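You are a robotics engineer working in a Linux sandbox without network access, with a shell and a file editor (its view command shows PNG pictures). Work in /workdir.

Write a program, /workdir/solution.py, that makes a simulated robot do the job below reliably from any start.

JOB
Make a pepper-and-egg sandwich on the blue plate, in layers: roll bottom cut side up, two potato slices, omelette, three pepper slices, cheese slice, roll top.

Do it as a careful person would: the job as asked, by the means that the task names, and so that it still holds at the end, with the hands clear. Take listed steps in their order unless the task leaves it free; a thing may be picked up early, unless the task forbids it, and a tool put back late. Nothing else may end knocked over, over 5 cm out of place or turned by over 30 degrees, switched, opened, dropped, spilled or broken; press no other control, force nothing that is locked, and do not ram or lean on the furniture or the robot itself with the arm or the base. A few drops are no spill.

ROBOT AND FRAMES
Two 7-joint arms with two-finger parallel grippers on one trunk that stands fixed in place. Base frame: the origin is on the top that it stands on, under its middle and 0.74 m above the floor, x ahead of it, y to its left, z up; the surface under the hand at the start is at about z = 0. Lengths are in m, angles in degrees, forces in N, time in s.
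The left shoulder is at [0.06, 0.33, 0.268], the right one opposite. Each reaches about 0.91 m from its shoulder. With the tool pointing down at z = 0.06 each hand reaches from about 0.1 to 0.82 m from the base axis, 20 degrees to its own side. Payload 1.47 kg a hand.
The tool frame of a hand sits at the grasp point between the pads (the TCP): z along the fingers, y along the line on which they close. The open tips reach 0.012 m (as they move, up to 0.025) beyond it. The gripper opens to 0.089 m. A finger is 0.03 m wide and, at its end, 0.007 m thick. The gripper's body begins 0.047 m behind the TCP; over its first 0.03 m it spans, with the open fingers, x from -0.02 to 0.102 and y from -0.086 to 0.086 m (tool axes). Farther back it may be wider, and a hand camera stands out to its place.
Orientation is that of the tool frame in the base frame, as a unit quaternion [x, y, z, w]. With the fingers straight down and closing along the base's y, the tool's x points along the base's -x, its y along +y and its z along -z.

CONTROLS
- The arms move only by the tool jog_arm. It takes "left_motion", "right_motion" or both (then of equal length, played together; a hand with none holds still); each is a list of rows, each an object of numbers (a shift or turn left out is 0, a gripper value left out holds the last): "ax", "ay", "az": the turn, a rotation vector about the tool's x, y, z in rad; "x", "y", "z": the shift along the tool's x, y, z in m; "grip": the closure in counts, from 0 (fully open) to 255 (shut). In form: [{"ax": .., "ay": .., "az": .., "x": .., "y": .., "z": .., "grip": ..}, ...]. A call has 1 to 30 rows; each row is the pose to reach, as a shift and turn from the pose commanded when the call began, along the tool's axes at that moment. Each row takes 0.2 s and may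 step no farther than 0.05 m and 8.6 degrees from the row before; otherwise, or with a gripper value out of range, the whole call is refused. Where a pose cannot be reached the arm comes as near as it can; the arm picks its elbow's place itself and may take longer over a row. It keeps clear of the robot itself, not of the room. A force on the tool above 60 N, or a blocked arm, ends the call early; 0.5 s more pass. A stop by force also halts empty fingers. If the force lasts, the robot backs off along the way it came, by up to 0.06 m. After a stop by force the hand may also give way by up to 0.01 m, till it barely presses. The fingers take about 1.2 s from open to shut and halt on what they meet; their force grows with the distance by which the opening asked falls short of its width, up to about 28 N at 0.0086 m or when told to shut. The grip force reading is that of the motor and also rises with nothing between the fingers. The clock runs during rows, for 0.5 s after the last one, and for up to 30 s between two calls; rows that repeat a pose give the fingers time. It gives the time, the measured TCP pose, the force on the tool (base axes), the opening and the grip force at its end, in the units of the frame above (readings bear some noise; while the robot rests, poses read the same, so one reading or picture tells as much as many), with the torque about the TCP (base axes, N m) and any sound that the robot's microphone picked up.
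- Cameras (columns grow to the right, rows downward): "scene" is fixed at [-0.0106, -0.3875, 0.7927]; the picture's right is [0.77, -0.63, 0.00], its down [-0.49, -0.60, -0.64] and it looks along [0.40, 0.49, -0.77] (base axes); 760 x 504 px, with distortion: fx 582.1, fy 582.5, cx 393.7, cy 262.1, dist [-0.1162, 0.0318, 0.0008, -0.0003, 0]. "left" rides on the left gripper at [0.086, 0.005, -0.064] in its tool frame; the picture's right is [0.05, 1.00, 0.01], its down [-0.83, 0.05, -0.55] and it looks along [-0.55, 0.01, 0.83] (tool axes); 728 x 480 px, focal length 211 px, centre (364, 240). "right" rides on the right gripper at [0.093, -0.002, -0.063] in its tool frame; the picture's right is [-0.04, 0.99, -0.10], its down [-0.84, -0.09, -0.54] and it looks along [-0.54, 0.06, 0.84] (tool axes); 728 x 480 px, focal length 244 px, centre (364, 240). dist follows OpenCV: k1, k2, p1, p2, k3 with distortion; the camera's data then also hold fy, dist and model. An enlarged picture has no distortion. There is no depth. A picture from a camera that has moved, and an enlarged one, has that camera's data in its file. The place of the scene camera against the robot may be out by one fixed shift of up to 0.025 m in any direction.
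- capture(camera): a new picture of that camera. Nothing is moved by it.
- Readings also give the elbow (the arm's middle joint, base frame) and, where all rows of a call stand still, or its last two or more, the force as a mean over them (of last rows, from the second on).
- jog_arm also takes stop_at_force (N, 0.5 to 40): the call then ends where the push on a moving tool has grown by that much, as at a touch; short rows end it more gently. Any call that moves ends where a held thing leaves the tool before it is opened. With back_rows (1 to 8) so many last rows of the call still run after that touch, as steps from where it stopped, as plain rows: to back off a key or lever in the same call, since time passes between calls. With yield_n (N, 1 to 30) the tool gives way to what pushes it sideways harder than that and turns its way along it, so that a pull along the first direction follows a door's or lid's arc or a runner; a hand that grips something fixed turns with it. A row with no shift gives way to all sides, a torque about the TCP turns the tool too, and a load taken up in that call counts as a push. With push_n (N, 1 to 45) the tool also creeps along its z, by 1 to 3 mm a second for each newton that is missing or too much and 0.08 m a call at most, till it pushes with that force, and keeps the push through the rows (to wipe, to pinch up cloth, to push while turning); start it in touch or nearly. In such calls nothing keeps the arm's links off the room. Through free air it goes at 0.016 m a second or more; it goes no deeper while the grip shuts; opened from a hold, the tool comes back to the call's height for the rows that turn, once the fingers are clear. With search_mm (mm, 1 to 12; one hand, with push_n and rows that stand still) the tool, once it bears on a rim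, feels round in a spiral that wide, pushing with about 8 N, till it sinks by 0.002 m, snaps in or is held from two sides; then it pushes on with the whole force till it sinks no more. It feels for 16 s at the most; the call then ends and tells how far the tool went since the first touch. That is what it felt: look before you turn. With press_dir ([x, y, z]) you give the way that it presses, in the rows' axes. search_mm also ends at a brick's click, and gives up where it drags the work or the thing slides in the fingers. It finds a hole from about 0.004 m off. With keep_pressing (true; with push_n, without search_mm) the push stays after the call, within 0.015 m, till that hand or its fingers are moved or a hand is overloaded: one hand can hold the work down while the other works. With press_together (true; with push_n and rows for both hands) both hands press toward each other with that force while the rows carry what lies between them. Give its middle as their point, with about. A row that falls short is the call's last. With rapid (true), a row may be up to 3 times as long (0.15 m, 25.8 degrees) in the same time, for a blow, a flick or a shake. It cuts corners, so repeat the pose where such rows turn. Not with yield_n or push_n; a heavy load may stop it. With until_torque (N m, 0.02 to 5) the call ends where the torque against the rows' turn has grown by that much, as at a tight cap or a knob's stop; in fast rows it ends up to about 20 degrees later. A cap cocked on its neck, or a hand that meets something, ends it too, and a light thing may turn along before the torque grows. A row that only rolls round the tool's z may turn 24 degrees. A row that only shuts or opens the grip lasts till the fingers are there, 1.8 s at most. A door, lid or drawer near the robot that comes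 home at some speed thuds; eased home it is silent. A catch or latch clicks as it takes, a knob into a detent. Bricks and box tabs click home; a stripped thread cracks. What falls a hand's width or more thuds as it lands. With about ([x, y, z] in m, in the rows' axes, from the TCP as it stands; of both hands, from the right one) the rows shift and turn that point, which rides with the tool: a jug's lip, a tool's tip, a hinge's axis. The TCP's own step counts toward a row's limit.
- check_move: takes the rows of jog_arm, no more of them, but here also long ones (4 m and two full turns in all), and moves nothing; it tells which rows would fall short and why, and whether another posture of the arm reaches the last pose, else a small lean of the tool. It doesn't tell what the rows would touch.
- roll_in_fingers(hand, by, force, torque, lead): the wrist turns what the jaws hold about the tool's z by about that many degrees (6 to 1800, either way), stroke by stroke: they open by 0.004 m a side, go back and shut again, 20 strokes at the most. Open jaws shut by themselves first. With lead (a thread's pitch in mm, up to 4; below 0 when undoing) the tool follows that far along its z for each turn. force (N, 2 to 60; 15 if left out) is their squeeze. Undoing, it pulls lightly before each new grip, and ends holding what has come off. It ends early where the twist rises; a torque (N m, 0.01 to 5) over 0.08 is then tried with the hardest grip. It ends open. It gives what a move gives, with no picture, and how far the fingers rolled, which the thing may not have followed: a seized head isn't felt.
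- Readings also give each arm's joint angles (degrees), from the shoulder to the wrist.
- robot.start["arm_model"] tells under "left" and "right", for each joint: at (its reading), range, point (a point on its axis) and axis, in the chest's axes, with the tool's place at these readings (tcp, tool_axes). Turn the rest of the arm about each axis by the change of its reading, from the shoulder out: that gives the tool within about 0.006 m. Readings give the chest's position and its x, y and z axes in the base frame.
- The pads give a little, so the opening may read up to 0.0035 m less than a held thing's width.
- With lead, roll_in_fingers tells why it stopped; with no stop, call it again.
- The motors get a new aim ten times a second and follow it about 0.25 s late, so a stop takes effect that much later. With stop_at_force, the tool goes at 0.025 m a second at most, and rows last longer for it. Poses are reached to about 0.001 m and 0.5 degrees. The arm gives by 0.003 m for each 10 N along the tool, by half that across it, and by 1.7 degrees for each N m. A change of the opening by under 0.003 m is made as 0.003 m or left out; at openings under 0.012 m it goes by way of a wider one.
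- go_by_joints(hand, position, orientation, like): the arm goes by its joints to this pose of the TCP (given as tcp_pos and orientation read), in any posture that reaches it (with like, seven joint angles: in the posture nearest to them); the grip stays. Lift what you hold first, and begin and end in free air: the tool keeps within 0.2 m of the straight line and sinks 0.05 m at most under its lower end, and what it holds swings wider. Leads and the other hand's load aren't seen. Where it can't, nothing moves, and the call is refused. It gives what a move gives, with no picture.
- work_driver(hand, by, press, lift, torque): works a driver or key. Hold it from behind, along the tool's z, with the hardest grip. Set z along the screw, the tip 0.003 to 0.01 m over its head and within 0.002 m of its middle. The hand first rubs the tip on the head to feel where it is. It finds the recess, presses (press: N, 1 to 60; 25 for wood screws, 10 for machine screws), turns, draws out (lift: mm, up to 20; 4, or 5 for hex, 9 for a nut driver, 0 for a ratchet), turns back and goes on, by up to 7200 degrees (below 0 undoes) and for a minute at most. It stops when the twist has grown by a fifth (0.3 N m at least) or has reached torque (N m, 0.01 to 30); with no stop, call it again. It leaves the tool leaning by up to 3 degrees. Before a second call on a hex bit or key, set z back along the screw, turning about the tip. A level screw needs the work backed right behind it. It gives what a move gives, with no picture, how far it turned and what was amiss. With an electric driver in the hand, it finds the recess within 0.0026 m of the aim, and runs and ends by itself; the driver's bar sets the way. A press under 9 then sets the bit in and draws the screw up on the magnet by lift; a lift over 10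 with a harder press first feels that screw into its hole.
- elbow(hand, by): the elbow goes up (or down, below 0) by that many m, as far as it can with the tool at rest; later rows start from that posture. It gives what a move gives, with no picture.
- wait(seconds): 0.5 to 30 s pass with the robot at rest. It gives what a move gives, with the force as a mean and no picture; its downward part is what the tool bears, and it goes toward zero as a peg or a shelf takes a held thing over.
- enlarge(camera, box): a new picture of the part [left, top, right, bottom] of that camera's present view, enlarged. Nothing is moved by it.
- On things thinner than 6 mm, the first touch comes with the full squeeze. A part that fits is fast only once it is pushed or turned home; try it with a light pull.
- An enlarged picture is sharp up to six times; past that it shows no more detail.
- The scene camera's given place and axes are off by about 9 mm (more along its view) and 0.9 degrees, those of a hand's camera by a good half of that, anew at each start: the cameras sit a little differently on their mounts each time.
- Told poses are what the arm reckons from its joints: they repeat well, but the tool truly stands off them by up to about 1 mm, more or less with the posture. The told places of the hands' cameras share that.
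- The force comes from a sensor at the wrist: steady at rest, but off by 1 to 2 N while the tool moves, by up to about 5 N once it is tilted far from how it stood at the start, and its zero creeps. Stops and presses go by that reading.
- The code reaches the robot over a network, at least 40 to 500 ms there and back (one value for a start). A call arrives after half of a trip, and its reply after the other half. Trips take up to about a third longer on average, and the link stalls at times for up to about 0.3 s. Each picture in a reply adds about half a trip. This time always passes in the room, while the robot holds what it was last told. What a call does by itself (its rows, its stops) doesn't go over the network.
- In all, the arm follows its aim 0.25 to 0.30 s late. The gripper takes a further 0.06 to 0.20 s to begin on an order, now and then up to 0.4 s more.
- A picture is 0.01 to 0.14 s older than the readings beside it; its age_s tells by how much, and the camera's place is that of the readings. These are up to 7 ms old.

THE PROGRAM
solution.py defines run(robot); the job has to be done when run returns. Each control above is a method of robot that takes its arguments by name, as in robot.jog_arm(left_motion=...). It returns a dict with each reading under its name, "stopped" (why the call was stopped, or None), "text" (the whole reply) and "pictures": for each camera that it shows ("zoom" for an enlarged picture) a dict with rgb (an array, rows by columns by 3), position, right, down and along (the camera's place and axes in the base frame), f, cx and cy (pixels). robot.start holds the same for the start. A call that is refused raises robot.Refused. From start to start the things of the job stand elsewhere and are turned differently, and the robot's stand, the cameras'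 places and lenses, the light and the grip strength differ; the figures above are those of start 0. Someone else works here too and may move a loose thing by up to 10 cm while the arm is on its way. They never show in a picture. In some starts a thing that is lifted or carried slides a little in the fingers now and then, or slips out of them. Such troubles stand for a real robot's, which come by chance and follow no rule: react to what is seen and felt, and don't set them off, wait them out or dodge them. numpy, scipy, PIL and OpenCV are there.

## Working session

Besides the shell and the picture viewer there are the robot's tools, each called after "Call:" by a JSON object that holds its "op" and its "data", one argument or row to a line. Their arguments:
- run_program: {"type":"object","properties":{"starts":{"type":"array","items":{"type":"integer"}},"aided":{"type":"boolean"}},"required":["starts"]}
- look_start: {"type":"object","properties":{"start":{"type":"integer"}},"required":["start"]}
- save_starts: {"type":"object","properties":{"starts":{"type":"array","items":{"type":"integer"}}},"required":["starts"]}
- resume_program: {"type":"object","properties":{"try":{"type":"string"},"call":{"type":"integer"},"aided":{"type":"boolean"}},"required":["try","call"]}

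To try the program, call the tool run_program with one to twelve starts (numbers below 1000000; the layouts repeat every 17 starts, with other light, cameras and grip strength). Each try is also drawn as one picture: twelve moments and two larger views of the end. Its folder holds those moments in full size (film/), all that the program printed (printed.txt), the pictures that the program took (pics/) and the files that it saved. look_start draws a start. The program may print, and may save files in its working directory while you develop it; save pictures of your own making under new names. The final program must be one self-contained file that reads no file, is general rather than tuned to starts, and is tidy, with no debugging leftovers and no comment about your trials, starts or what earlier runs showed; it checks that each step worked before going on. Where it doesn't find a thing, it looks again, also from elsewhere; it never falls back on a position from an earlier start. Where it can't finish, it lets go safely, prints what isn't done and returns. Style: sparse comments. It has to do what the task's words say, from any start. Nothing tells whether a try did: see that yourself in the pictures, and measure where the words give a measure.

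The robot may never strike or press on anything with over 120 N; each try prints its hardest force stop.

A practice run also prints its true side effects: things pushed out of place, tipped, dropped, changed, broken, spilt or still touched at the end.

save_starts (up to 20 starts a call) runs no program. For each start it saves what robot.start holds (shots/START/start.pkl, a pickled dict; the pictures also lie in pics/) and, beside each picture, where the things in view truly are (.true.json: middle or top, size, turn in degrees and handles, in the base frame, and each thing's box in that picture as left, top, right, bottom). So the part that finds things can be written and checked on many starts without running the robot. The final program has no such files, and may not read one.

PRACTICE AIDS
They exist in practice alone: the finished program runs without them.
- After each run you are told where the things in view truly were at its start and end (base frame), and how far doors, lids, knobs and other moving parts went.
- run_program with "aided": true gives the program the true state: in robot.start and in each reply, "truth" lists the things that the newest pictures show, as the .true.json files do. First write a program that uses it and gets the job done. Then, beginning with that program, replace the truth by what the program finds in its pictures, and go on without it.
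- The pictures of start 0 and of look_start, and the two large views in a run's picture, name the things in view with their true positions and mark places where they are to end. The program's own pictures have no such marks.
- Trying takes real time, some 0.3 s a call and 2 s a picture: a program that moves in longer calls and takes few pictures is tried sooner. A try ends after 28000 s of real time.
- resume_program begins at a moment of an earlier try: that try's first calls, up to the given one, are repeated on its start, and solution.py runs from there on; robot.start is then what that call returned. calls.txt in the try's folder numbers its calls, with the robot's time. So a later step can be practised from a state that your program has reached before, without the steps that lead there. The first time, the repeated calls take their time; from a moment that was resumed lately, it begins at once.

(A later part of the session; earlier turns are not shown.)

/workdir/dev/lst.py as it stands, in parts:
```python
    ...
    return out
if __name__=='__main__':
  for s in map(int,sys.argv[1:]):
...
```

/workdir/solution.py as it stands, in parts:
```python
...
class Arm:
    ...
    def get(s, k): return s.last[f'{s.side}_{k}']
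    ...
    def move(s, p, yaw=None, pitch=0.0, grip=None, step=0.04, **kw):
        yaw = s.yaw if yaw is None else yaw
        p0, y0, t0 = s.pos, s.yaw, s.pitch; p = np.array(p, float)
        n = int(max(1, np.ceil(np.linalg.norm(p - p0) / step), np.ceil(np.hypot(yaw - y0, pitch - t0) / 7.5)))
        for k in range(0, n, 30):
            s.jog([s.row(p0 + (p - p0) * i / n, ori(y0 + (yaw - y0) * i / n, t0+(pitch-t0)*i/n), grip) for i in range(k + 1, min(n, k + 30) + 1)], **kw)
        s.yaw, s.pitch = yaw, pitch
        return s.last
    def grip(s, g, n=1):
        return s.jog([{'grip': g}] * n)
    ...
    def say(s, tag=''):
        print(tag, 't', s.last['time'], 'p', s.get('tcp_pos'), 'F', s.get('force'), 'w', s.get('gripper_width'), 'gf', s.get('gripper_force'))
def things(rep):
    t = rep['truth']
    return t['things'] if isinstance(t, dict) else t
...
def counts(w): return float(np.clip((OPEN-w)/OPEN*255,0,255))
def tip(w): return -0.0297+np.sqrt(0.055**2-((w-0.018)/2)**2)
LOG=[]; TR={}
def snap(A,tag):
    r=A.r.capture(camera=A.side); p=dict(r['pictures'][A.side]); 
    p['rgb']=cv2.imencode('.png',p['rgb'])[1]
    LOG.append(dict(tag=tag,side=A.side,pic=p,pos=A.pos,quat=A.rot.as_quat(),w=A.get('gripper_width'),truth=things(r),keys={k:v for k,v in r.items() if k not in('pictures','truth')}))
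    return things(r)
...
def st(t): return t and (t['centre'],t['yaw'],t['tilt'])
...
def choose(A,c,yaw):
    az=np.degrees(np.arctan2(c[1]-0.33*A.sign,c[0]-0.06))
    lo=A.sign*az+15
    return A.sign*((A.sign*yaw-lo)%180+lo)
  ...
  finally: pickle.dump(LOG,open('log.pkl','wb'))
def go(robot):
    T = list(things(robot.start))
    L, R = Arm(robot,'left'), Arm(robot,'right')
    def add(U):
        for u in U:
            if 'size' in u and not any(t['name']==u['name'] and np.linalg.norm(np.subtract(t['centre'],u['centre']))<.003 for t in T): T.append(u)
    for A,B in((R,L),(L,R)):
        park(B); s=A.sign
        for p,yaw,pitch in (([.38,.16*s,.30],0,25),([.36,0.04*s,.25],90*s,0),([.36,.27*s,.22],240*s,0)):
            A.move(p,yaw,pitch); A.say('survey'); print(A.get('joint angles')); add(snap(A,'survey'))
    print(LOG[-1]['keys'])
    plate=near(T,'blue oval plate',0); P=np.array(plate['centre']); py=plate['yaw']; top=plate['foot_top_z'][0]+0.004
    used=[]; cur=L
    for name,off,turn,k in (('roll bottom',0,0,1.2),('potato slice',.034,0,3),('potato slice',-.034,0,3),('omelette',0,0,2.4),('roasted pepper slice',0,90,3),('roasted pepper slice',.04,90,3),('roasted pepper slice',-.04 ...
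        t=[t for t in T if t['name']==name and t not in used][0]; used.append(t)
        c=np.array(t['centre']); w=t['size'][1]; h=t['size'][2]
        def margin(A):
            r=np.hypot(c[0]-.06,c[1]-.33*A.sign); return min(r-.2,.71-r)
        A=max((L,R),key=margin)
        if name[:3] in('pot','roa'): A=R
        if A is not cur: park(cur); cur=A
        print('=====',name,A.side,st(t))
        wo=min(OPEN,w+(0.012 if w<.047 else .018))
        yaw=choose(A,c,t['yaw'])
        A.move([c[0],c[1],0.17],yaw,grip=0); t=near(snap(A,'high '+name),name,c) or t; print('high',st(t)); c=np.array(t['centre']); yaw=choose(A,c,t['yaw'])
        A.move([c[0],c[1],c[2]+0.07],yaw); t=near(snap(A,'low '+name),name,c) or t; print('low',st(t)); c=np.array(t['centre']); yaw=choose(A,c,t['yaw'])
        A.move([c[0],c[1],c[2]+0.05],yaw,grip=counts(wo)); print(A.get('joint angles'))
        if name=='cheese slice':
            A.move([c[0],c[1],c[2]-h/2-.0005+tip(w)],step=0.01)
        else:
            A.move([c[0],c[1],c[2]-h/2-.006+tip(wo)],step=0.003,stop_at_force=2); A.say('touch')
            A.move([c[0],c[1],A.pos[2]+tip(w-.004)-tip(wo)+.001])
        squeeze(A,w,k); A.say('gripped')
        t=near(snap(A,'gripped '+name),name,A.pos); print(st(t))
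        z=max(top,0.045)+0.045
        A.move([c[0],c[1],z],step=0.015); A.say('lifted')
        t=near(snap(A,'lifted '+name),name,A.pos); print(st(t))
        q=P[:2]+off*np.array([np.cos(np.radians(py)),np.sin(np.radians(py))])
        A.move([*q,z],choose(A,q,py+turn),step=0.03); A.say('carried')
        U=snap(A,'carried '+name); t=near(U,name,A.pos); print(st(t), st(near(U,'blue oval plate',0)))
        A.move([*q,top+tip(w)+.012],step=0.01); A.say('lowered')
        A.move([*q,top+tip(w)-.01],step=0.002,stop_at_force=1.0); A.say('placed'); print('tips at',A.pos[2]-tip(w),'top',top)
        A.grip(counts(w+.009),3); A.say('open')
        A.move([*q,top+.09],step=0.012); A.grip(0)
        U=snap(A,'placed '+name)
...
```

Call:
{"op": "run_program", "data": {
  "starts": [0,9,10],
  "aided": true
}}

```text
start 0: the program crashed; ended at 251 s after 179 calls; force stops 0; side effects: none; picture: runs/004_start0/film.png
truly, at the start (base frame, m): roll bottom middle [0.545, 0.188, 0.009], turned 91.0 degrees; potato slice middle [0.345, -0.279, 0.021], turned -19.0 degrees; potato slice middle [0.44, -0.273, 0.021], turned -7.0 degrees; omelette middle [0.261, -0.18, 0.023], turned 91.0 degrees; roasted pepper slice middle [0.33, -0.156, 0.02], turned -48.0 degrees; roasted pepper slice middle [0.376, -0.144, 0.02], turned 125.0 degrees; roasted pepper slice middle [0.446, -0.178, 0.02], turned -83.0 degrees; cheese slice middle [0.245, 0.243, 0.038], turned 107.0 degrees; roll top middle [0.169, 0.214, 0.019], turned 90.0 degrees; blue oval plate middle [0.312, 0.048, 0.02], turned -74.0 degrees; beech cutting board middle [0.34, 0.001, 0.006], turned -89.0 degrees; black griddle middle [0.339, -0.207, 0.018], turned 87.0 degrees; cheddar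 block middle [0.242, 0.247, 0.024], turned 97.0 degrees
truly, at the end (base frame, m): roll bottom middle [0.312, 0.048, 0.025], turned 106.0 degrees; potato slice middle [0.322, 0.012, 0.039], turned -74.0 degrees; potato slice middle [0.302, 0.081, 0.039], turned -75.0 degrees; omelette middle [0.312, 0.048, 0.052], turned 106.0 degrees; roasted pepper slice middle [0.312, 0.049, 0.064], turned 16.0 degrees; roasted pepper slice middle [0.324, 0.01, 0.064], turned -164.0 degrees; roasted pepper slice middle [0.302, 0.086, 0.064], turned 16.0 degrees; cheese slice middle [0.245, 0.243, 0.038], turned 107.0 degrees; roll top middle [0.168, 0.214, 0.019], turned 90.0 degrees; blue oval plate middle [0.312, 0.048, 0.02], turned -74.0 degrees; cheddar block middle [0.242, 0.247, 0.024], turned 97.0 degrees; beech cutting board middle [0.34, 0.001, 0.006], turned -89.0 degrees; black griddle middle [0.339, -0.207, 0.018], turned 87.0 degrees
2, -0.1] w 0.0189 gf 4.2
([0.446, -0.178, 0.081], -82.0, 0)
carried t 242.3 p [0.3011, 0.087, 0.1025] F [-0.2, 0.2, 0.1] w 0.0189 gf 4.0
([0.302, 0.088, 0.081], 16.0, 1) ([0.312, 0.048, 0.02], -74.0, 0)
lowered t 243.2 p [0.3013, 0.0863, 0.0951] F [-0.1, 0.6, 0.4] w 0.0189 gf 3.7
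  stopped: stopped in row 3 (right hand): the force on the tool changed by as much as was asked; the commanded pose now lies on the row's line, as far along as the tool got
placed t 244.3 p [0.3017, 0.0856, 0.0933] F [-0.3, 0.6, -0.4] w 0.0189 gf 3.9
tips at 0.06800227277423183 top 0.057999999999999996
open t 245.7 p [0.3016, 0.0856, 0.0932] F [-0.3, 0.5, -0.3] w 0.0285 gf 0.0
[('roll bott', ([0.312, 0.048, 0.025], 106.0, 0)), ('potato sl', ([0.322, 0.012, 0.039], -74.0, 0)), ('potato sl', ([0.302, 0.081, 0.039], -75.0, 0)), ('omelette', ([0.312, 0.048, 0.052], 106.0, 0)), ('roasted p', ([0.312, 0.049, 0.064], 16.0, 0)), ('roasted p', ([0.324, 0.01, 0.064], -164.0, 0)), ('roasted p', ([0.302, 0.086, 0.064], 16.0, 0)), ('blue oval', ([0.312, 0.048, 0.02], -74.0, 0)), ('beech cut', ([0.34, 0.001, 0.006], -89.0, 0))]
===== cheese slice right ([0.245, 0.243, 0.038], 107.0, 0)
high ([0.245, 0.243, 0.038], 107.0, 0)
Traceback (most recent call last):
  File "solution.py", line 78, in run
    try: go(robot)
         ~~^^^^^^^
  File "solution.py", line 105, in go
    A.move([c[0],c[1],c[2]+0.07],yaw); t=near(snap(A,'low '+name),name,c) or t; print('low',st(t)); c=np.array(t['centre']); yaw=choose(A,c,t['yaw'])
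    ~~~~~~^^^^^^^^^^^^^^^^^^^^^^^^^^^
  File "solution.py", line 36, in move
    s.jog([s.row(p0 + (p - p0) * i / n, ori(y0 + (yaw - y0) * i / n, t0+(pitch-t0)*i/n), grip) for i in range(k + 1, min(n, k + 30) + 1)], **kw)
    ~~~~~^^^^^^^^^^^^^^^^^^^^^^^^^^^^^^^^^^^^^^^^^^^^^^^^^^^^^^^^^^^^^^^^^^^^^^^^^^^^^^^^^^^^^^^^^^^^^^^^^^^^^^^^^^^^^^^^^^^^^^^^^^^^^^^^^^^^^^^
  File "solution.py", line 28, in jog
    s.last = s.r.jog_arm(**{f'{s.side}_motion': rows}, **kw)
             ~~~~~~~~~~~^^^^^^^^^^^^^^^^^^^^^^^^^^^^^^^^^^^^
Refused: row 1 steps farther than a row can; nothing moved

start 9: the program crashed; ended at 310 s after 182 calls; force stops 0; side effects: none; picture: runs/004_start9/film.png
truly, at the start (base frame, m): roll bottom middle [0.574, 0.147, 0.013], turned -176.0 degrees; potato slice middle [0.363, -0.298, 0.019], turned -179.0 degrees; potato slice middle [0.44, -0.31, 0.019], turned -26.0 degrees; omelette middle [0.298, -0.248, 0.021], turned -98.0 degrees; roasted pepper slice middle [0.367, -0.201, 0.018], turned -54.0 degrees; roasted pepper slice middle [0.414, -0.192, 0.018], turned -79.0 degrees; roasted pepper slice middle [0.46, -0.199, 0.018], turned 125.0 degrees; cheese slice middle [0.3, 0.225, 0.038], turned -174.0 degrees; roll top middle [0.55, 0.281, 0.022], turned -11.0 degrees; blue oval plate middle [0.357, -0.006, 0.018], turned -105.0 degrees; black griddle middle [0.364, -0.255, 0.016], turned 84.0 degrees; beech cutting board middle [0.376, -0.019, 0.004], turned -94.0 degrees; cheddar block middle [0.3, 0.231, 0.022], turned -173.0 degrees
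truly, at the end (base frame, m): roll bottom middle [0.357, -0.006, 0.023], turned -105.0 degrees; potato slice middle [0.349, -0.038, 0.037], turned -105.0 degrees; potato slice middle [0.366, 0.026, 0.037], turned -105.0 degrees; omelette middle [0.357, -0.006, 0.05], turned -105.0 degrees; roasted pepper slice middle [0.357, -0.006, 0.062], turned -15.0 degrees; roasted pepper slice middle [0.345, -0.045, 0.062], turned -15.0 degrees; roasted pepper slice middle [0.368, 0.034, 0.062], turned 164.0 degrees; cheese slice middle [0.3, 0.225, 0.038], turned -174.0 degrees; roll top middle [0.55, 0.281, 0.022], turned -11.0 degrees; blue oval plate middle [0.357, -0.006, 0.018], turned -105.0 degrees; cheddar block middle [0.3, 0.231, 0.022], turned -173.0 degrees; beech cutting board middle [0.376, -0.019, 0.004], turned -94.0 degrees; black griddle middle [0.364, -0.255, 0.016], turned 84.0 degrees
7 gf 4.0
([0.461, -0.198, 0.081], 125.0, 0)
carried t 297.2 p [0.3671, 0.0323, 0.1028] F [0.8, -0.6, 0.3] w 0.0187 gf 4.5
([0.367, 0.032, 0.081], 164.0, 0) ([0.357, -0.006, 0.018], -105.0, 0)
lowered t 298.7 p [0.3676, 0.0324, 0.0939] F [0.6, -0.5, 0.3] w 0.0187 gf 4.4
  stopped: stopped in row 8 (right hand): the force on the tool changed by as much as was asked; the commanded pose now lies on the row's line, as far along as the tool got
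placed t 301.1 p [0.3682, 0.0334, 0.0828] F [0.7, -0.5, 0.7] w 0.0187 gf 4.6
tips at 0.05750909166052992 top 0.056999999999999995
open t 302.9 p [0.3682, 0.0335, 0.0828] F [0.7, -0.5, 0.5] w 0.0295 gf 0.0
[('roll bott', ([0.357, -0.006, 0.023], -105.0, 0)), ('potato sl', ([0.349, -0.038, 0.037], -105.0, 0)), ('potato sl', ([0.366, 0.026, 0.037], -105.0, 0)), ('omelette', ([0.357, -0.006, 0.05], -105.0, 0)), ('roasted p', ([0.357, -0.006, 0.062], -15.0, 0)), ('roasted p', ([0.345, -0.045, 0.062], -15.0, 0)), ('roasted p', ([0.368, 0.034, 0.062], 164.0, 0)), ('blue oval', ([0.357, -0.006, 0.018], -105.0, 0)), ('beech cut', ([0.376, -0.019, 0.004], -94.0, 0))]
===== cheese slice right ([0.3, 0.225, 0.038], -174.0, 0)
high ([0.3, 0.225, 0.038], -174.0, 0)
Traceback (most recent call last):
  File "solution.py", line 78, in run
    try: go(robot)
         ~~^^^^^^^
  File "solution.py", line 105, in go
    A.move([c[0],c[1],c[2]+0.07],yaw); t=near(snap(A,'low '+name),name,c) or t; print('low',st(t)); c=np.array(t['centre']); yaw=choose(A,c,t['yaw'])
    ~~~~~~^^^^^^^^^^^^^^^^^^^^^^^^^^^
  File "solution.py", line 36, in move
    s.jog([s.row(p0 + (p - p0) * i / n, ori(y0 + (yaw - y0) * i / n, t0+(pitch-t0)*i/n), grip) for i in range(k + 1, min(n, k + 30) + 1)], **kw)
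    ~~~~~^^^^^^^^^^^^^^^^^^^^^^^^^^^^^^^^^^^^^^^^^^^^^^^^^^^^^^^^^^^^^^^^^^^^^^^^^^^^^^^^^^^^^^^^^^^^^^^^^^^^^^^^^^^^^^^^^^^^^^^^^^^^^^^^^^^^^^^
  File "solution.py", line 28, in jog
    s.last = s.r.jog_arm(**{f'{s.side}_motion': rows}, **kw)
             ~~~~~~~~~~~^^^^^^^^^^^^^^^^^^^^^^^^^^^^^^^^^^^^
Refused: row 1 steps farther than a row can; nothing moved

start 10: the program crashed; ended at 298 s after 204 calls; force stops 0; side effects: sub roll bottom broken; picture: runs/004_start10/film.png
truly, at the start (base frame, m): roll bottom middle [0.49, 0.315, 0.011], turned 37.0 degrees; potato slice middle [0.441, -0.333, 0.013], turned -48.0 degrees; potato slice middle [0.51, -0.335, 0.013], turned -142.0 degrees; omelette middle [0.352, -0.291, 0.015], turned 119.0 degrees; roasted pepper slice middle [0.39, -0.217, 0.011], turned -117.0 degrees; roasted pepper slice middle [0.451, -0.228, 0.011], turned -94.0 degrees; roasted pepper slice middle [0.51, -0.233, 0.011], turned -50.0 degrees; cheese slice middle [0.29, 0.18, 0.029], turned 0.0 degrees; roll top middle [0.227, -0.001, 0.013], turned 102.0 degrees; blue oval plate middle [0.374, -0.043, 0.011], turned -71.0 degrees; cheddar block middle [0.29, 0.183, 0.015], turned 160.0 degrees; beech cutting board middle [0.394, -0.045, -0.003], turned -85.0 degrees; black griddle middle [0.421, -0.277, 0.01], turned 101.0 degrees
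truly, at the end (base frame, m): roll bottom middle [0.374, -0.041, 0.016], turned 109.0 degrees; potato slice middle [0.511, -0.336, 0.013], turned -143.0 degrees; omelette middle [0.373, -0.042, 0.043], turned 108.0 degrees; roasted pepper slice middle [0.374, -0.041, 0.055], turned 19.0 degrees; roasted pepper slice middle [0.385, -0.076, 0.06], turned 19.0 degrees; roasted pepper slice middle [0.361, -0.004, 0.048], turned 18.0 degrees; cheese slice middle [0.29, 0.18, 0.029], turned 0.0 degrees; roll top middle [0.226, -0.001, 0.013], turned 102.0 degrees; blue oval plate middle [0.374, -0.043, 0.011], turned -71.0 degrees; cheddar block middle [0.29, 0.183, 0.015], turned 160.0 degrees; beech cutting board middle [0.394, -0.045, -0.003], turned -85.0 degrees; black griddle middle [0.421, -0.277, 0.01], turned 101.0 degrees
0.8] w 0.0276 gf 0.0
[('roll bott', ([0.374, -0.041, 0.016], 109.0, 1)), ('potato sl', ([0.385, -0.075, 0.031], -71.0, 0)), ('omelette', ([0.373, -0.042, 0.043], 108.0, 9)), ('roasted p', ([0.374, -0.041, 0.055], 19.0, 9)), ('roasted p', ([0.385, -0.076, 0.06], 19.0, 9)), ('roasted p', ([0.361, -0.004, 0.048], 18.0, 9)), ('blue oval', ([0.374, -0.043, 0.011], -71.0, 0)), ('beech cut', ([0.394, -0.045, -0.003], -85.0, 0))]
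===== cheese slice right ([0.29, 0.18, 0.029], 0.0, 0)
high ([0.29, 0.18, 0.029], 0.0, 0)
low ([0.29, 0.18, 0.029], 0.0, 0)
[175.5, -58.9, -90.2, 106.5, -60.1, 81.6, -85.4]
   cmd 51.0 w 0.0507 f 0.1 F [-0.1, -0.4, 0.2]
   cmd 49.6 w 0.0499 f 0.1 F [-0.2, -0.3, 0.2]
   cmd 48.1 w 0.0481 f 0.0 F [-0.1, -0.2, 0.3]
   cmd 46.7 w 0.0468 f 0.0 F [-0.1, -0.2, 0.2]
   cmd 45.2 w 0.0452 f 0.0 F [-0.2, -0.3, 0.1]
   cmd 43.7 w 0.0439 f 0.1 F [0.3, -0.2, 0.4]
   cmd 42.3 w 0.0421 f 0.1 F [0.2, -0.2, 0.5]
   cmd 40.8 w 0.0408 f 0.1 F [0.3, -0.2, 0.3]
   cmd 39.4 w 0.04 f 0.0 F [0.4, -0.1, 0.3]
   cmd 37.9 w 0.038 f 0.1 F [0.3, -0.2, 0.4]
gripped t 296.6 p [0.3117, 0.1287, 0.1577] F [0.3, -0.2, 0.4] w 0.0369 gf 0.0
([0.29, 0.18, 0.029], 0.0, 0)
lifted t 297.6 p [0.3109, 0.1283, 0.1576] F [-0.1, -0.1, 0.1] w 0.0369 gf 0.0
([0.29, 0.18, 0.029], 0.0, 0)
Traceback (most recent call last):
  File "solution.py", line 78, in run
    try: go(robot)
         ~~^^^^^^^
  File "solution.py", line 118, in go
    A.move([*q,z],choose(A,q,py+turn),step=0.03); A.say('carried')
    ~~~~~~^^^^^^^^^^^^^^^^^^^^^^^^^^^^^^^^^^^^^^
  File "solution.py", line 36, in move
    s.jog([s.row(p0 + (p - p0) * i / n, ori(y0 + (yaw - y0) * i / n, t0+(pitch-t0)*i/n), grip) for i in range(k + 1, min(n, k + 30) + 1)], **kw)
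    ~~~~~^^^^^^^^^^^^^^^^^^^^^^^^^^^^^^^^^^^^^^^^^^^^^^^^^^^^^^^^^^^^^^^^^^^^^^^^^^^^^^^^^^^^^^^^^^^^^^^^^^^^^^^^^^^^^^^^^^^^^^^^^^^^^^^^^^^^^^^
  File "solution.py", line 28, in jog
    s.last = s.r.jog_arm(**{f'{s.side}_motion': rows}, **kw)
             ~~~~~~~~~~~^^^^^^^^^^^^^^^^^^^^^^^^^^^^^^^^^^^^
Refused: row 1 steps farther than a row can; nothing moved
```

```bash
cd /workdir && cut -c1-200 runs/004_start10/printed.txt | sed 's/the force on the tool changed.*//' | head -100; for s in 0 9 10; do grep -E "^\[-?[0-9]|=====" runs/004_start$s/printed.txt | cut -c1-80; done
```

```text
survey t 6.0 p [0.38, -0.1595, 0.3001] F [0.0, 0.1, 0.5] w 0.0889 gf 0.0
[72.6, -5.1, -48.7, 107.7, 6.2, 98.3, -155.6]
survey t 9.4 p [0.3607, -0.04, 0.2498] F [-0.2, 0.3, 0.6] w 0.0889 gf 0.0
[63.5, -11.2, -18.2, 124.6, -3.8, 66.1, -42.7]
survey t 14.3 p [0.3595, -0.2701, 0.2201] F [-0.1, 0.3, 0.0] w 0.0889 gf 0.0
[23.8, -33.3, -11.1, 147.8, -6.5, 65.0, 77.3]
survey t 23.9 p [0.3796, 0.1612, 0.2996] F [-0.5, -0.4, -0.4] w 0.0889 gf 0.2
[39.9, -3.2, -17.8, 107.5, 8.2, 99.1, -157.7]
survey t 27.2 p [0.3593, 0.0398, 0.2496] F [-0.4, -0.2, -0.1] w 0.0889 gf 0.0
[36.2, -11.0, 7.5, 125.1, 1.5, 65.7, -47.4]
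survey t 32.8 p [0.3597, 0.2692, 0.2198] F [-0.5, 0.2, 0.0] w 0.0889 gf 0.1
[1.9, -32.8, 8.4, 147.8, 5.1, 64.8, 67.0]
{'stopped': None, 'text': 'taken', 'taken': ''}
===== roll bottom left ([0.49, 0.315, 0.011], 37.0, 15)
high ([0.49, 0.315, 0.011], 37.0, 15)
low ([0.49, 0.315, 0.011], 37.0, 15)
[23.5, 10.0, -21.3, 136.7, 6.6, 34.3, -145.7]
  stopped: stopped in row 16 (left hand): 
touch t 45.8 p [0.4906, 0.3151, 0.0197] F [-0.3, 0.3, 1.1] w 0.0759 gf 0.1
   cmd 59.0 w 0.0588 f 0.0 F [-0.4, -0.4, 0.0]
   cmd 55.1 w 0.0551 f 0.8 F [-0.4, -0.3, 0.1]
   cmd 51.8 w 0.0515 f 0.7 F [-0.2, -0.4, 0.6]
   cmd 48.5 w 0.0497 f 1.8 F [-0.5, -0.2, 1.3]
   cmd 46.1 w 0.0473 f 3.2 F [-0.5, -0.3, 1.3]
  stopped: stopped in row 5 (left hand): the held thing left the tool; the commanded pose is now the measured one
   cmd 44.8 w 0.0484 f 9.4 F [0.5, -0.9, 1.9]
gripped t 57.2 p [0.49, 0.314, 0.0259] F [0.5, -0.9, 1.9] w 0.0484 gf 9.4
([0.492, 0.314, 0.011], 36.0, 13)
lifted t 58.9 p [0.4897, 0.3155, 0.0908] F [-0.7, -0.1, -0.6] w 0.0452 gf 2.0
([0.492, 0.315, 0.075], 37.0, 14)
carried t 62.3 p [0.3757, -0.0444, 0.0883] F [-0.3, 0.2, -0.4] w 0.0452 gf 1.6
([0.377, -0.042, 0.072], 109.0, 14) ([0.374, -0.043, 0.011], -71.0, 0)
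lowered t 64.1 p [0.3735, -0.0419, 0.0408] F [-0.3, -0.4, -0.2] w 0.0452 gf 1.6
  stopped: stopped in row 3 (left hand): 
placed t 65.3 p [0.3738, -0.043, 0.0385] F [-0.2, -0.1, -0.4] w 0.0452 gf 1.6
tips at 0.016965246170202012 top 0.007
open t 66.9 p [0.3738, -0.043, 0.0386] F [-0.1, -0.1, 0.2] w 0.0668 gf 0.0
[('roll bott', ([0.374, -0.041, 0.016], 109.0, 1)), ('blue oval', ([0.374, -0.043, 0.011], -71.0, 0)), ('beech cut', ([0.394, -0.045, -0.003], -85.0, 0))]
===== potato slice right ([0.441, -0.333, 0.013], -48.0, 0)
high ([0.441, -0.333, 0.013], -48.0, 0)
low ([0.441, -0.333, 0.013], -48.0, 0)
[90.5, -42.8, -92.1, 142.5, -58.0, 53.2, -90.6]
  stopped: stopped in row 14 (right hand): 
touch t 82.2 p [0.4417, -0.3323, 0.0293] F [-0.1, -0.1, 1.0] w 0.0549 gf 0.6
   cmd 44.0 w 0.0439 f 0.0 F [0.0, 0.0, 0.4]
   cmd 42.4 w 0.0429 f 0.0 F [0.0, 0.1, 0.2]
   cmd 40.9 w 0.0424 f 3.1 F [0.1, 0.3, 0.5]
   cmd 40.3 w 0.0424 f 4.5 F [-0.1, 0.3, 0.4]
gripped t 90.0 p [0.4408, -0.3343, 0.0322] F [-0.1, 0.3, 0.4] w 0.0424 gf 4.5
([0.441, -0.333, 0.013], -48.0, 0)
lifted t 91.6 p [0.4405, -0.3321, 0.0902] F [0.0, 0.2, 0.1] w 0.0424 gf 5.4
([0.44, -0.331, 0.071], -47.0, 0)
carried t 94.4 p [0.387, -0.0751, 0.0911] F [0.1, -0.2, -0.1] w 0.0424 gf 4.8
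([0.387, -0.074, 0.072], -71.0, 0) ([0.374, -0.043, 0.011], -71.0, 0)
lowered t 95.9 p [0.3841, -0.0756, 0.0593] F [0.0, -0.1, 0.1] w 0.0424 gf 5.2
  stopped: stopped in row 7 (right hand): 
placed t 98.0 p [0.385, -0.0754, 0.0491] F [0.0, -0.5, 0.4] w 0.0424 gf 5.0
tips at 0.025239286785928624 top 0.024
open t 99.6 p [0.385, -0.0754, 0.0492] F [0.0, -0.4, 0.1] w 0.052 gf 0.0
[('roll bott', ([0.374, -0.04, 0.016], 109.0, 1)), ('potato sl', ([0.385, -0.074, 0.031], -71.0, 0)), ('blue oval', ([0.374, -0.043, 0.011], -71.0, 0)), ('beech cut', ([0.394, -0.045, -0.003], -85.0, 
===== potato slice right ([0.51, -0.335, 0.013], -142.0, 0)
high ([0.51, -0.335, 0.013], -142.0, 0)
low ([0.51, -0.335, 0.013], -142.0, 0)
[114.3, -29.1, -114.4, 130.1, -38.9, 44.1, -10.9]
  stopped: stopped in row 11 (right hand): 
touch t 111.2 p [0.5106, -0.3352, 0.0387] F [0.3, 0.1, 0.8] w 0.0549 gf 0.1
   cmd 44.0 w 0.0439 f 0.1 F [0.2, -0.1, 0.4]
   cmd 42.5 w 0.0429 f 0.1 F [0.4, -0.1, 0.4]
   cmd 40.9 w 0.0411 f 0.3 F [0.2, 0.3, 1.1]
   cmd 39.5 w 0.0395 f 1.4 F [0.4, 0.5, 2.9]
   cmd 38.4 w 0.0387 f 0.9 F [-0.5, -1.1, 3.3]
   cmd 37.1 w 0.0372 f 0.5 F [-0.4, -0.1, 3.9]
   cmd 35.7 w 0.0364 f 0.2 F [-0.4, -0.2, 3.5]
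   cmd 34.2 w 0.0348 f 0.5 F [-0.8, 0.0, 4.5]
   cmd 32.8 w 0.0325 f 0.1 F [0.0, 0.2, 0.7]
   cmd 31.3 w 0.032 f 0.0 F [-0.1, 0.1, 1.0]
gripped t 133.4 p [0.5101, -0.3349, 0.0435] F [0.2, 0.2, 0.8] w 0.0299 gf 0.2
([0.511, -0.336, 0.013], -143.0, 0)
lifted t 134.9 p [0.5091, -0.3357, 0.0881] F [0.3, -0.2, 0.4] w 0.0299 gf 0.1
([0.511, -0.336, 0.013], -143.0, 0)
carried t 138.1 p [0.3635, -0.0113, 0.0895] F [-0.2, 0.1, 0.0] w 0.0299 gf 0.1
([0.385, -0.074, 0.031], -71.0, 0) ([0.374, -0.043, 0.011], -71.0, 0)
lowered t 139.4 p [0.3626, -0.0101, 0.0607] F [0.3, 0.0, 0.4] w 0.0299 gf 0.0
  stopped: stopped in row 8 (right hand): 
placed t 141.6 p [0.3636, -0.0106, 0.0498] F [0.1, 0.0, 0.4] w 0.0299 gf 0.0
tips at 0.025939286785928623 top 0.024
open t 143.2 p [0.3636, -0.0106, 0.0498] F [0.1, -0.1, 0.3] w 0.052 gf 0.0
[('roll bott', ([0.374, -0.04, 0.016], 109.0, 1)), ('potato sl', ([0.385, -0.074, 0.031], -71.0, 0)), ('blue oval', ([0.374, -0.043, 0.011], -71.0, 0)), ('beech cut', ([0.394, -0.045, -0.003], -85.0, 
===== omelette right ([0.352, -0.291, 0.015], 119.0, 0)
high ([0.352, -0.291, 0.015], 119.0, 0)
low ([0.352, -0.291, 0.015], 119.0, 0)
[79.4, -58.0, -78.8, 158.0, -67.3, 64.5, -63.4]
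  stopped: stopped in row 15 (right hand): 
touch t 155.2 p [0.3529, -0.2912, 0.0267] F [1.0, -0.4, 1.1] w 0.0759 gf 0.0
   cmd 59.0 w 0.0588 f 0.0 F [0.1, -0.1, 0.4]
   cmd 57.0 w 0.0577 f 1.4 F [0.1, 0.0, 0.8]
   cmd 55.7 w 0.0567 f 3.1 F [0.0, -0.1, 1.2]
   cmd 55.0 w 0.0611 f 0.1 F [0.2, -0.4, 0.3]
   cmd 53.1 w 0.0556 f 7.2 F [0.1, -0.6, 0.8]
gripped t 166.2 p [0.3512, -0.2907, 0.0334] F [0.1, -0.6, 0.8] w 0.0556 gf 7.2
[73.1, -4.7, -49.5, 107.4, 6.6, 98.6, -155.9]
[63.6, -11.5, -18.1, 124.9, -4.1, 66.0, -42.6]
[23.9, -33.2, -11.0, 147.9, -6.6, 64.9, 77.7]
[46.7, -3.8, -24.4, 107.7, 7.7, 98.8, -157.6]
[42.3, -10.9, 1.8, 125.0, 0.3, 65.5, -46.2]
[9.3, -32.2, 1.7, 147.4, 1.3, 65.1, 70.4]
===== roll bottom left ([0.545, 0.188, 0.009], 91.0, 0)
[22.6, 21.0, -6.5, 120.1, 3.7, 39.2, -75.1]
===== potato slice right ([0.345, -0.279, 0.021], -19.0, 0)
[77.3, -50.7, -74.7, 159.5, -61.1, 58.3, -107.2]
===== potato slice right ([0.44, -0.273, 0.021], -7.0, 0)
[99.4, -57.4, -88.5, 140.5, -67.2, 66.1, -117.2]
===== omelette left ([0.261, -0.18, 0.023], 91.0, 0)
[56.7, 27.0, 12.9, 108.6, -7.9, 45.5, -15.0]
===== roasted pepper slice right ([0.33, -0.156, 0.02], -48.0, 0)
[112.4, -66.8, -81.7, 152.1, -71.7, 73.2, -48.2]
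===== roasted pepper slice right ([0.376, -0.144, 0.02], 125.0, 0)
[118.7, -63.9, -86.0, 143.3, -70.6, 71.5, -45.2]
===== roasted pepper slice right ([0.446, -0.178, 0.02], -83.0, 0)
[118.6, -59.3, -91.4, 134.2, -68.0, 68.1, -29.0]
===== cheese slice right ([0.245, 0.243, 0.038], 107.0, 0)
[72.9, -5.2, -49.0, 107.8, 6.4, 98.3, -155.8]
[61.6, -11.2, -16.5, 124.8, -3.5, 65.9, -43.0]
[25.1, -33.4, -12.1, 147.7, -7.4, 65.3, 78.2]
[46.5, -3.3, -23.6, 107.8, 7.8, 98.7, -157.6]
[41.6, -10.9, 2.2, 124.9, 0.3, 65.8, -45.9]
[8.8, -32.1, 2.3, 147.5, 1.2, 64.9, 70.2]
===== roll bottom left ([0.574, 0.147, 0.013], -176.0, 6)
[23.2, 26.7, -3.9, 110.2, 2.3, 43.0, -157.6]
===== potato slice right ([0.363, -0.298, 0.019], -179.0, 0)
[42.5, -17.4, -40.5, 161.4, -20.3, 33.2, 19.2]
===== potato slice right ([0.44, -0.31, 0.019], -26.0, 0)
[74.8, 0.7, -71.7, 146.9, 1.6, 32.8, -152.0]
===== omelette left ([0.298, -0.248, 0.021], -98.0, 0)
[64.4, 45.9, 5.3, 76.4, -4.7, 58.0, -27.4]
===== roasted pepper slice right ([0.367, -0.201, 0.018], -54.0, 0)
[97.2, -31.7, -79.3, 152.8, -47.3, 44.6, -68.4]
===== roasted pepper slice right ([0.414, -0.192, 0.018], -79.0, 0)
[111.3, -21.0, -92.5, 145.4, -35.2, 38.9, -53.8]
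===== roasted pepper slice right ([0.46, -0.199, 0.018], 125.0, 0)
[122.3, -30.1, -104.3, 135.5, -43.1, 45.3, -75.6]
===== cheese slice right ([0.3, 0.225, 0.038], -174.0, 0)
[72.6, -5.1, -48.7, 107.7, 6.2, 98.3, -155.6]
[63.5, -11.2, -18.2, 124.6, -3.8, 66.1, -42.7]
[23.8, -33.3, -11.1, 147.8, -6.5, 65.0, 77.3]
[39.9, -3.2, -17.8, 107.5, 8.2, 99.1, -157.7]
[36.2, -11.0, 7.5, 125.1, 1.5, 65.7, -47.4]
[1.9, -32.8, 8.4, 147.8, 5.1, 64.8, 67.0]
===== roll bottom left ([0.49, 0.315, 0.011], 37.0, 15)
[23.5, 10.0, -21.3, 136.7, 6.6, 34.3, -145.7]
===== potato slice right ([0.441, -0.333, 0.013], -48.0, 0)
[90.5, -42.8, -92.1, 142.5, -58.0, 53.2, -90.6]
===== potato slice right ([0.51, -0.335, 0.013], -142.0, 0)
[114.3, -29.1, -114.4, 130.1, -38.9, 44.1, -10.9]
===== omelette right ([0.352, -0.291, 0.015], 119.0, 0)
[79.4, -58.0, -78.8, 158.0, -67.3, 64.5, -63.4]
===== roasted pepper slice right ([0.39, -0.217, 0.011], -117.0, 0)
[101.6, -39.0, -86.8, 149.1, -55.8, 49.6, -4.0]
===== roasted pepper slice right ([0.451, -0.228, 0.011], -94.0, 0)
[111.3, -43.0, -96.4, 138.0, -57.5, 53.3, -30.6]
===== roasted pepper slice right ([0.51, -0.233, 0.011], -50.0, 0)
[119.4, -53.3, -100.6, 125.2, -62.9, 62.2, -75.7]
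===== cheese slice right ([0.29, 0.18, 0.029], 0.0, 0)
[175.5, -58.9, -90.2, 106.5, -60.1, 81.6, -85.4]
```

View /workdir/runs/004_start10/film.png

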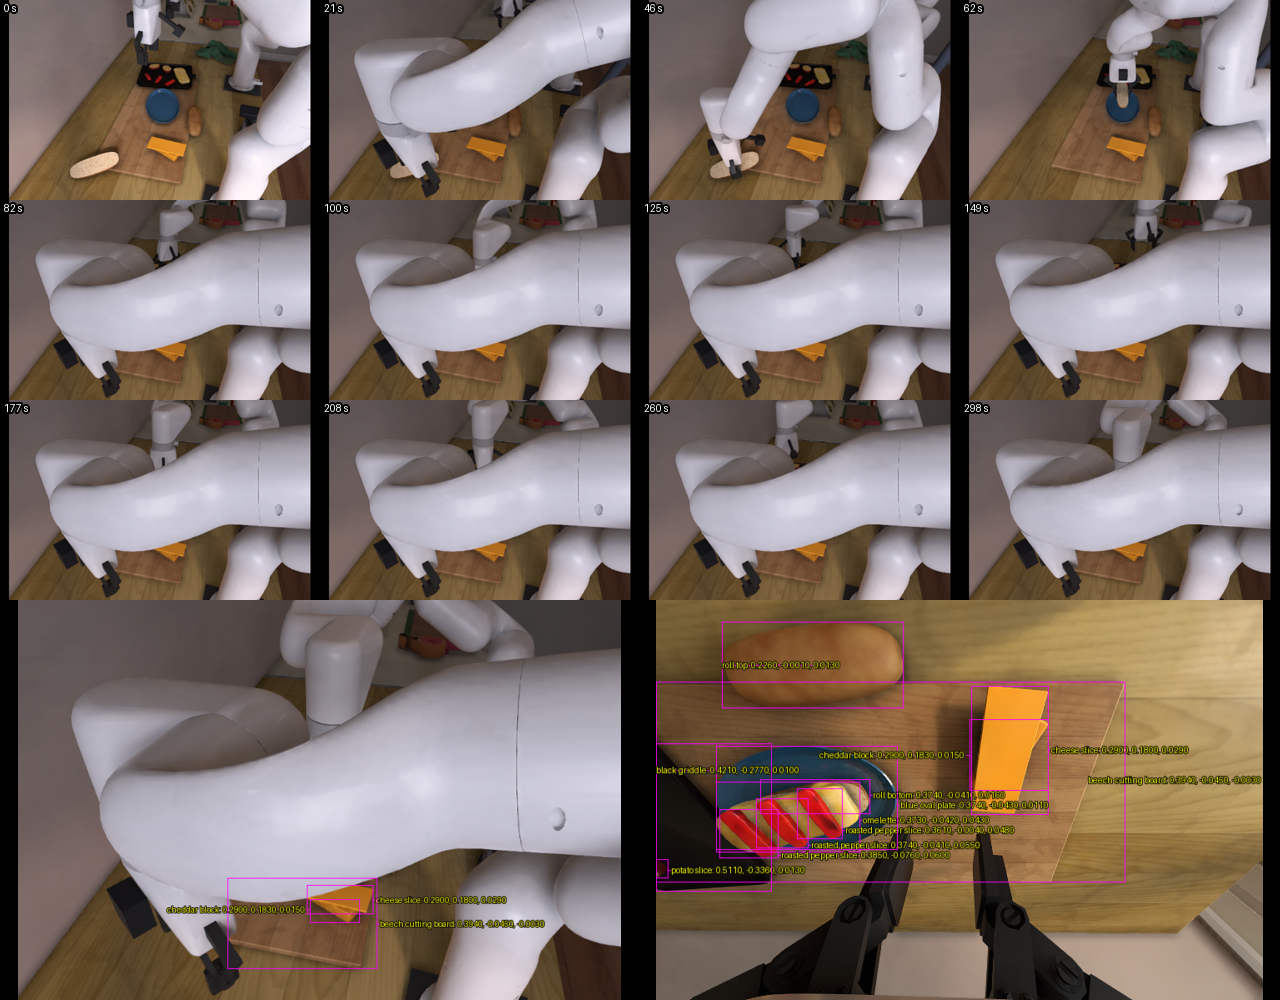

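```bash
cd /workdir && cat > dev/sheet.py <<'E'
import pickle,cv2,numpy as np,sys
def load(d):
    L=pickle.load(open(f'/workdir/runs/{d}/log.pkl','rb'))
    for e in L: e['pic']['rgb']=cv2.imdecode(e['pic']['rgb'],1)
    return L
def sheet(ims,out,cols=3,scale=1.0):
    ims=[cv2.resize(i,None,fx=scale,fy=scale,interpolation=cv2.INTER_AREA) for i in ims]
    h=max(i.shape[0] for i in ims); w=max(i.shape[1] for i in ims)
    W=np.zeros((h*((len(ims)+cols-1)//cols),w*cols,3),np.uint8)
    for k,i in enumerate(ims): W[k//cols*h:k//cols*h+i.shape[0],k%cols*w:k%cols*w+i.shape[1]]=i if i.ndim==3 else i[...,None]
    cv2.imwrite(out,W[...,::-1])
if __name__=='__main__':
    L=load(sys.argv[1]); ims=[]
    for k in map(int,sys.argv[4:]):
        im=L[k]['pic']['rgb'].copy(); cv2.putText(im,f"{k} {L[k]['tag']}",(5,470),0,.8,(255,255,255),2); ims.append(im)
    sheet(ims,'/workdir/dev/o.png',int(sys.argv[2]),float(sys.argv[3]))
E
python3 dev/sheet.py 004_start9 3 0.7 0 1 2 3 4 5 6 7 8 10 11 13
```

```text
(no output)
```

View /workdir/dev/o.png

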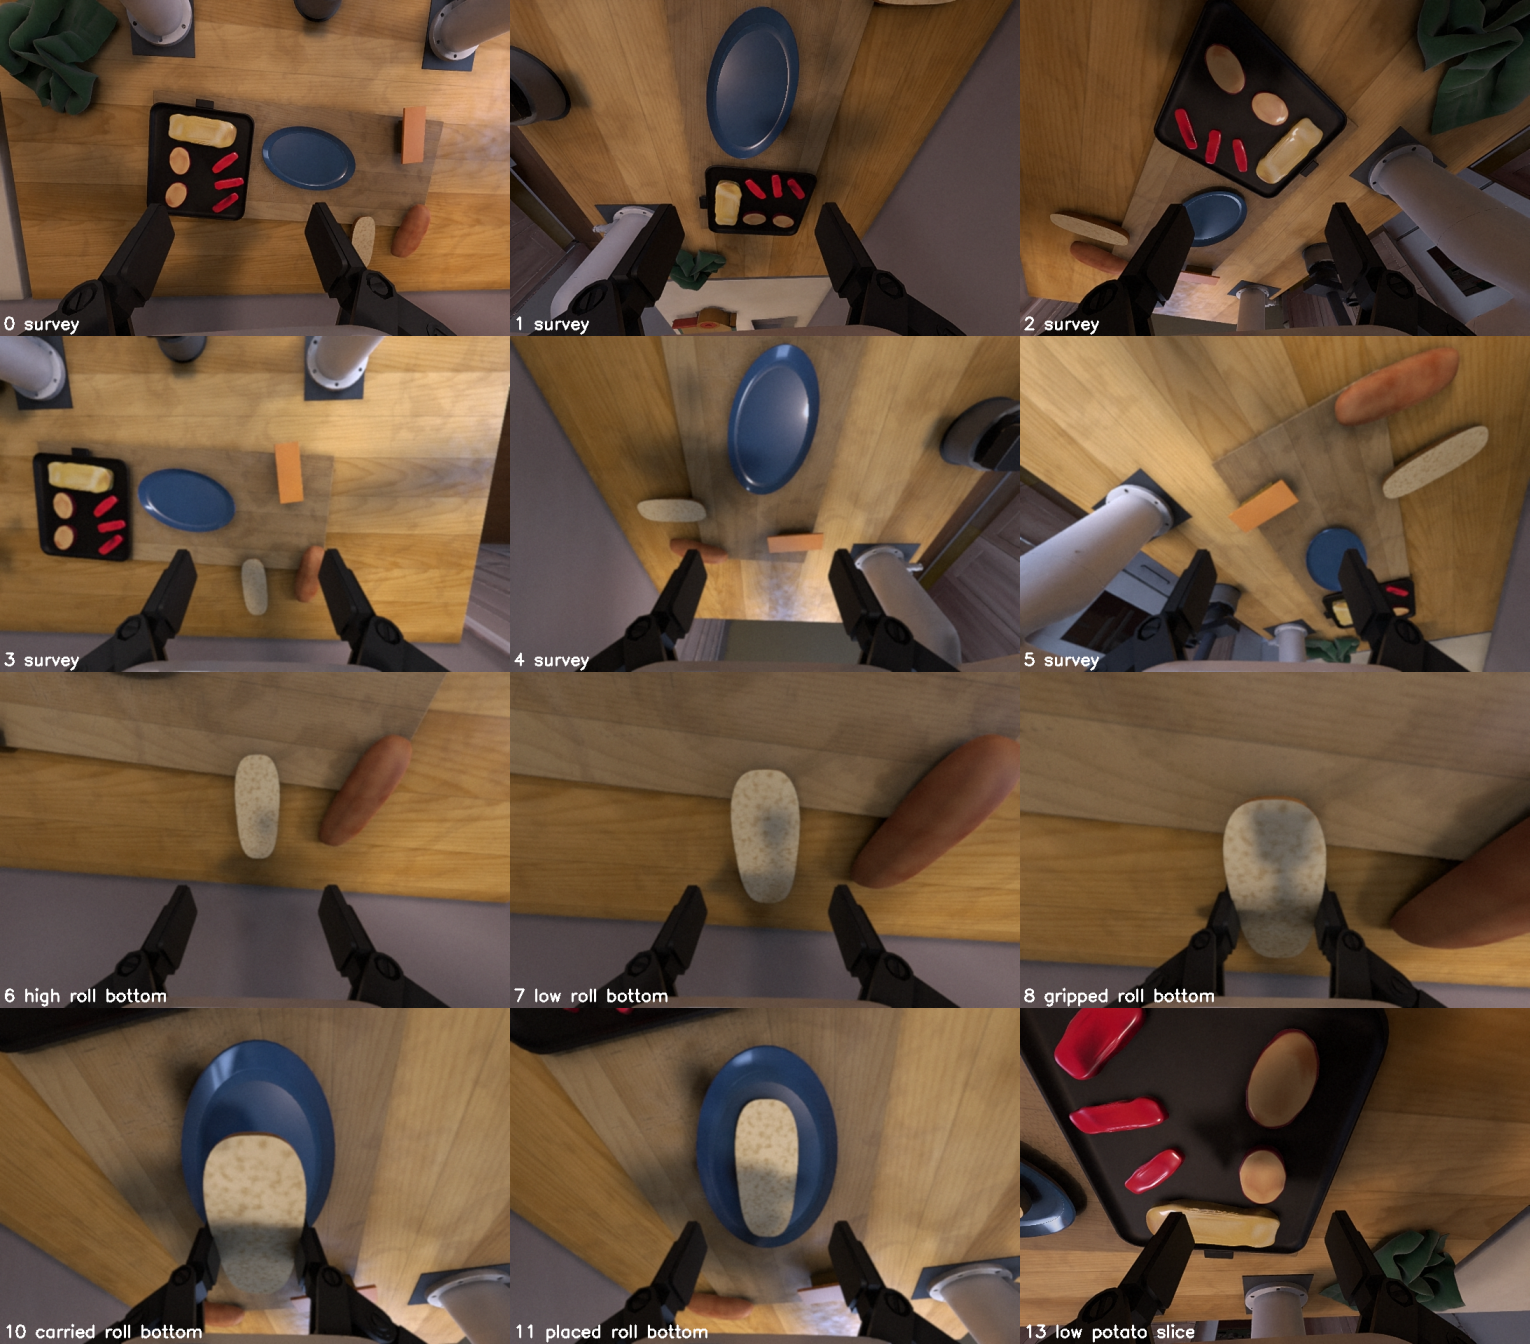

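```bash
cd /workdir && cp solution.py dev/aided1.py && python3 - <<'E'
s=open('/workdir/dev/aided1.py').read()
s=s[:s.index('def go(robot)')]
s+='''
def go(robot):
    T = list(things(robot.start))
    L, R = Arm(robot,'left'), Arm(robot,'right')
    def up(A):
        A.last=robot.elbow(hand=A.side,by=0.3); print('elbow',A.get('joint angles'),A.get('elbow'),A.last['time'],A.last['text'][-120:])
    for name in ('roll bottom','roll top','cheese slice','omelette','potato slice','roasted pepper slice'):
        t=[t for t in T if t['name']==name][0]
        A,B=(L,R) if t['centre'][1]>0 else (R,L)
        if name in('roll bottom','omelette'):
            A.move([.4,.3*A.sign,.22],A.sign*90); up(A)
            B.move([.4,.25*B.sign,.22],B.sign*270); up(B); B.move([.4,.17*B.sign,.2],B.sign*270,-55); up(B)
            cam=robot.capture(camera=B.side)['pictures'][B.side]['position']; print(cam)
        c=np.array(t['centre']); w=t['size'][1]; h=t['size'][2]
        print('=====',name,st(t))
        yaw=choose(A,c,t['yaw'])
        A.move([c[0],c[1],0.17],yaw,grip=counts(w+.014)); up(A)
        z=c[2]-h/2+.001+tip(w-.005) if name!='cheese slice' else c[2]-h/2+tip(w)
        A.move([c[0],c[1],z],step=.02)
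        for d in ((0,3.1,6.2) if name[:4]=='roll' else (1.6,)):
            A.grip(counts(w-d/1000),4); A.say(f'  d {d}')
        A.move([c[0],c[1],0.17],step=.02)
        for y in (0,90):
            A.move([cam[0],cam[1]+.3*A.sign,cam[2]+z-c[2]],A.sign*(180-y)); A.say('show')
            snap(B,'side')
            p=LOG[-1]['pic']; v=np.array([cam[0],cam[1]+.3*A.sign,cam[2]])-p['position']; u=p['cx']+p['f']*(v@p['right'])/(v@p['along']); vv=p['cy']+p['f']*(v@p['down'])/(v@p['along'])
            r=robot.enlarge(camera=B.side,box=[int(u-80),int(vv-30),int(u+80),int(vv+30)]); print({k:(v if k!='rgb' else v.shape) for k,v in r['pictures']['zoom'].items()})
        A.move([c[0],c[1],0.17],yaw); A.move([c[0],c[1],z+.001],step=.02)
        if name[:4]=='roll':
            for n in (2,3,4,5):
                A.grip(counts(w+.004),4)
                for d in range(n+1): A.grip(counts(w-d*.0031),4); A.say(f'  d {d*3.1:.1f}')
                A.last=robot.wait(seconds=4); A.say('  wait')
        else:
            A.grip(counts(w-.005),4); A.say('hard'); A.last=robot.wait(seconds=4); A.say('  wait')
        A.grip(counts(w+.014),4); A.move([c[0],c[1],0.17],step=.02)
'''
open('/workdir/solution.py','w').write(s)
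E
```

```text
(no output)
```

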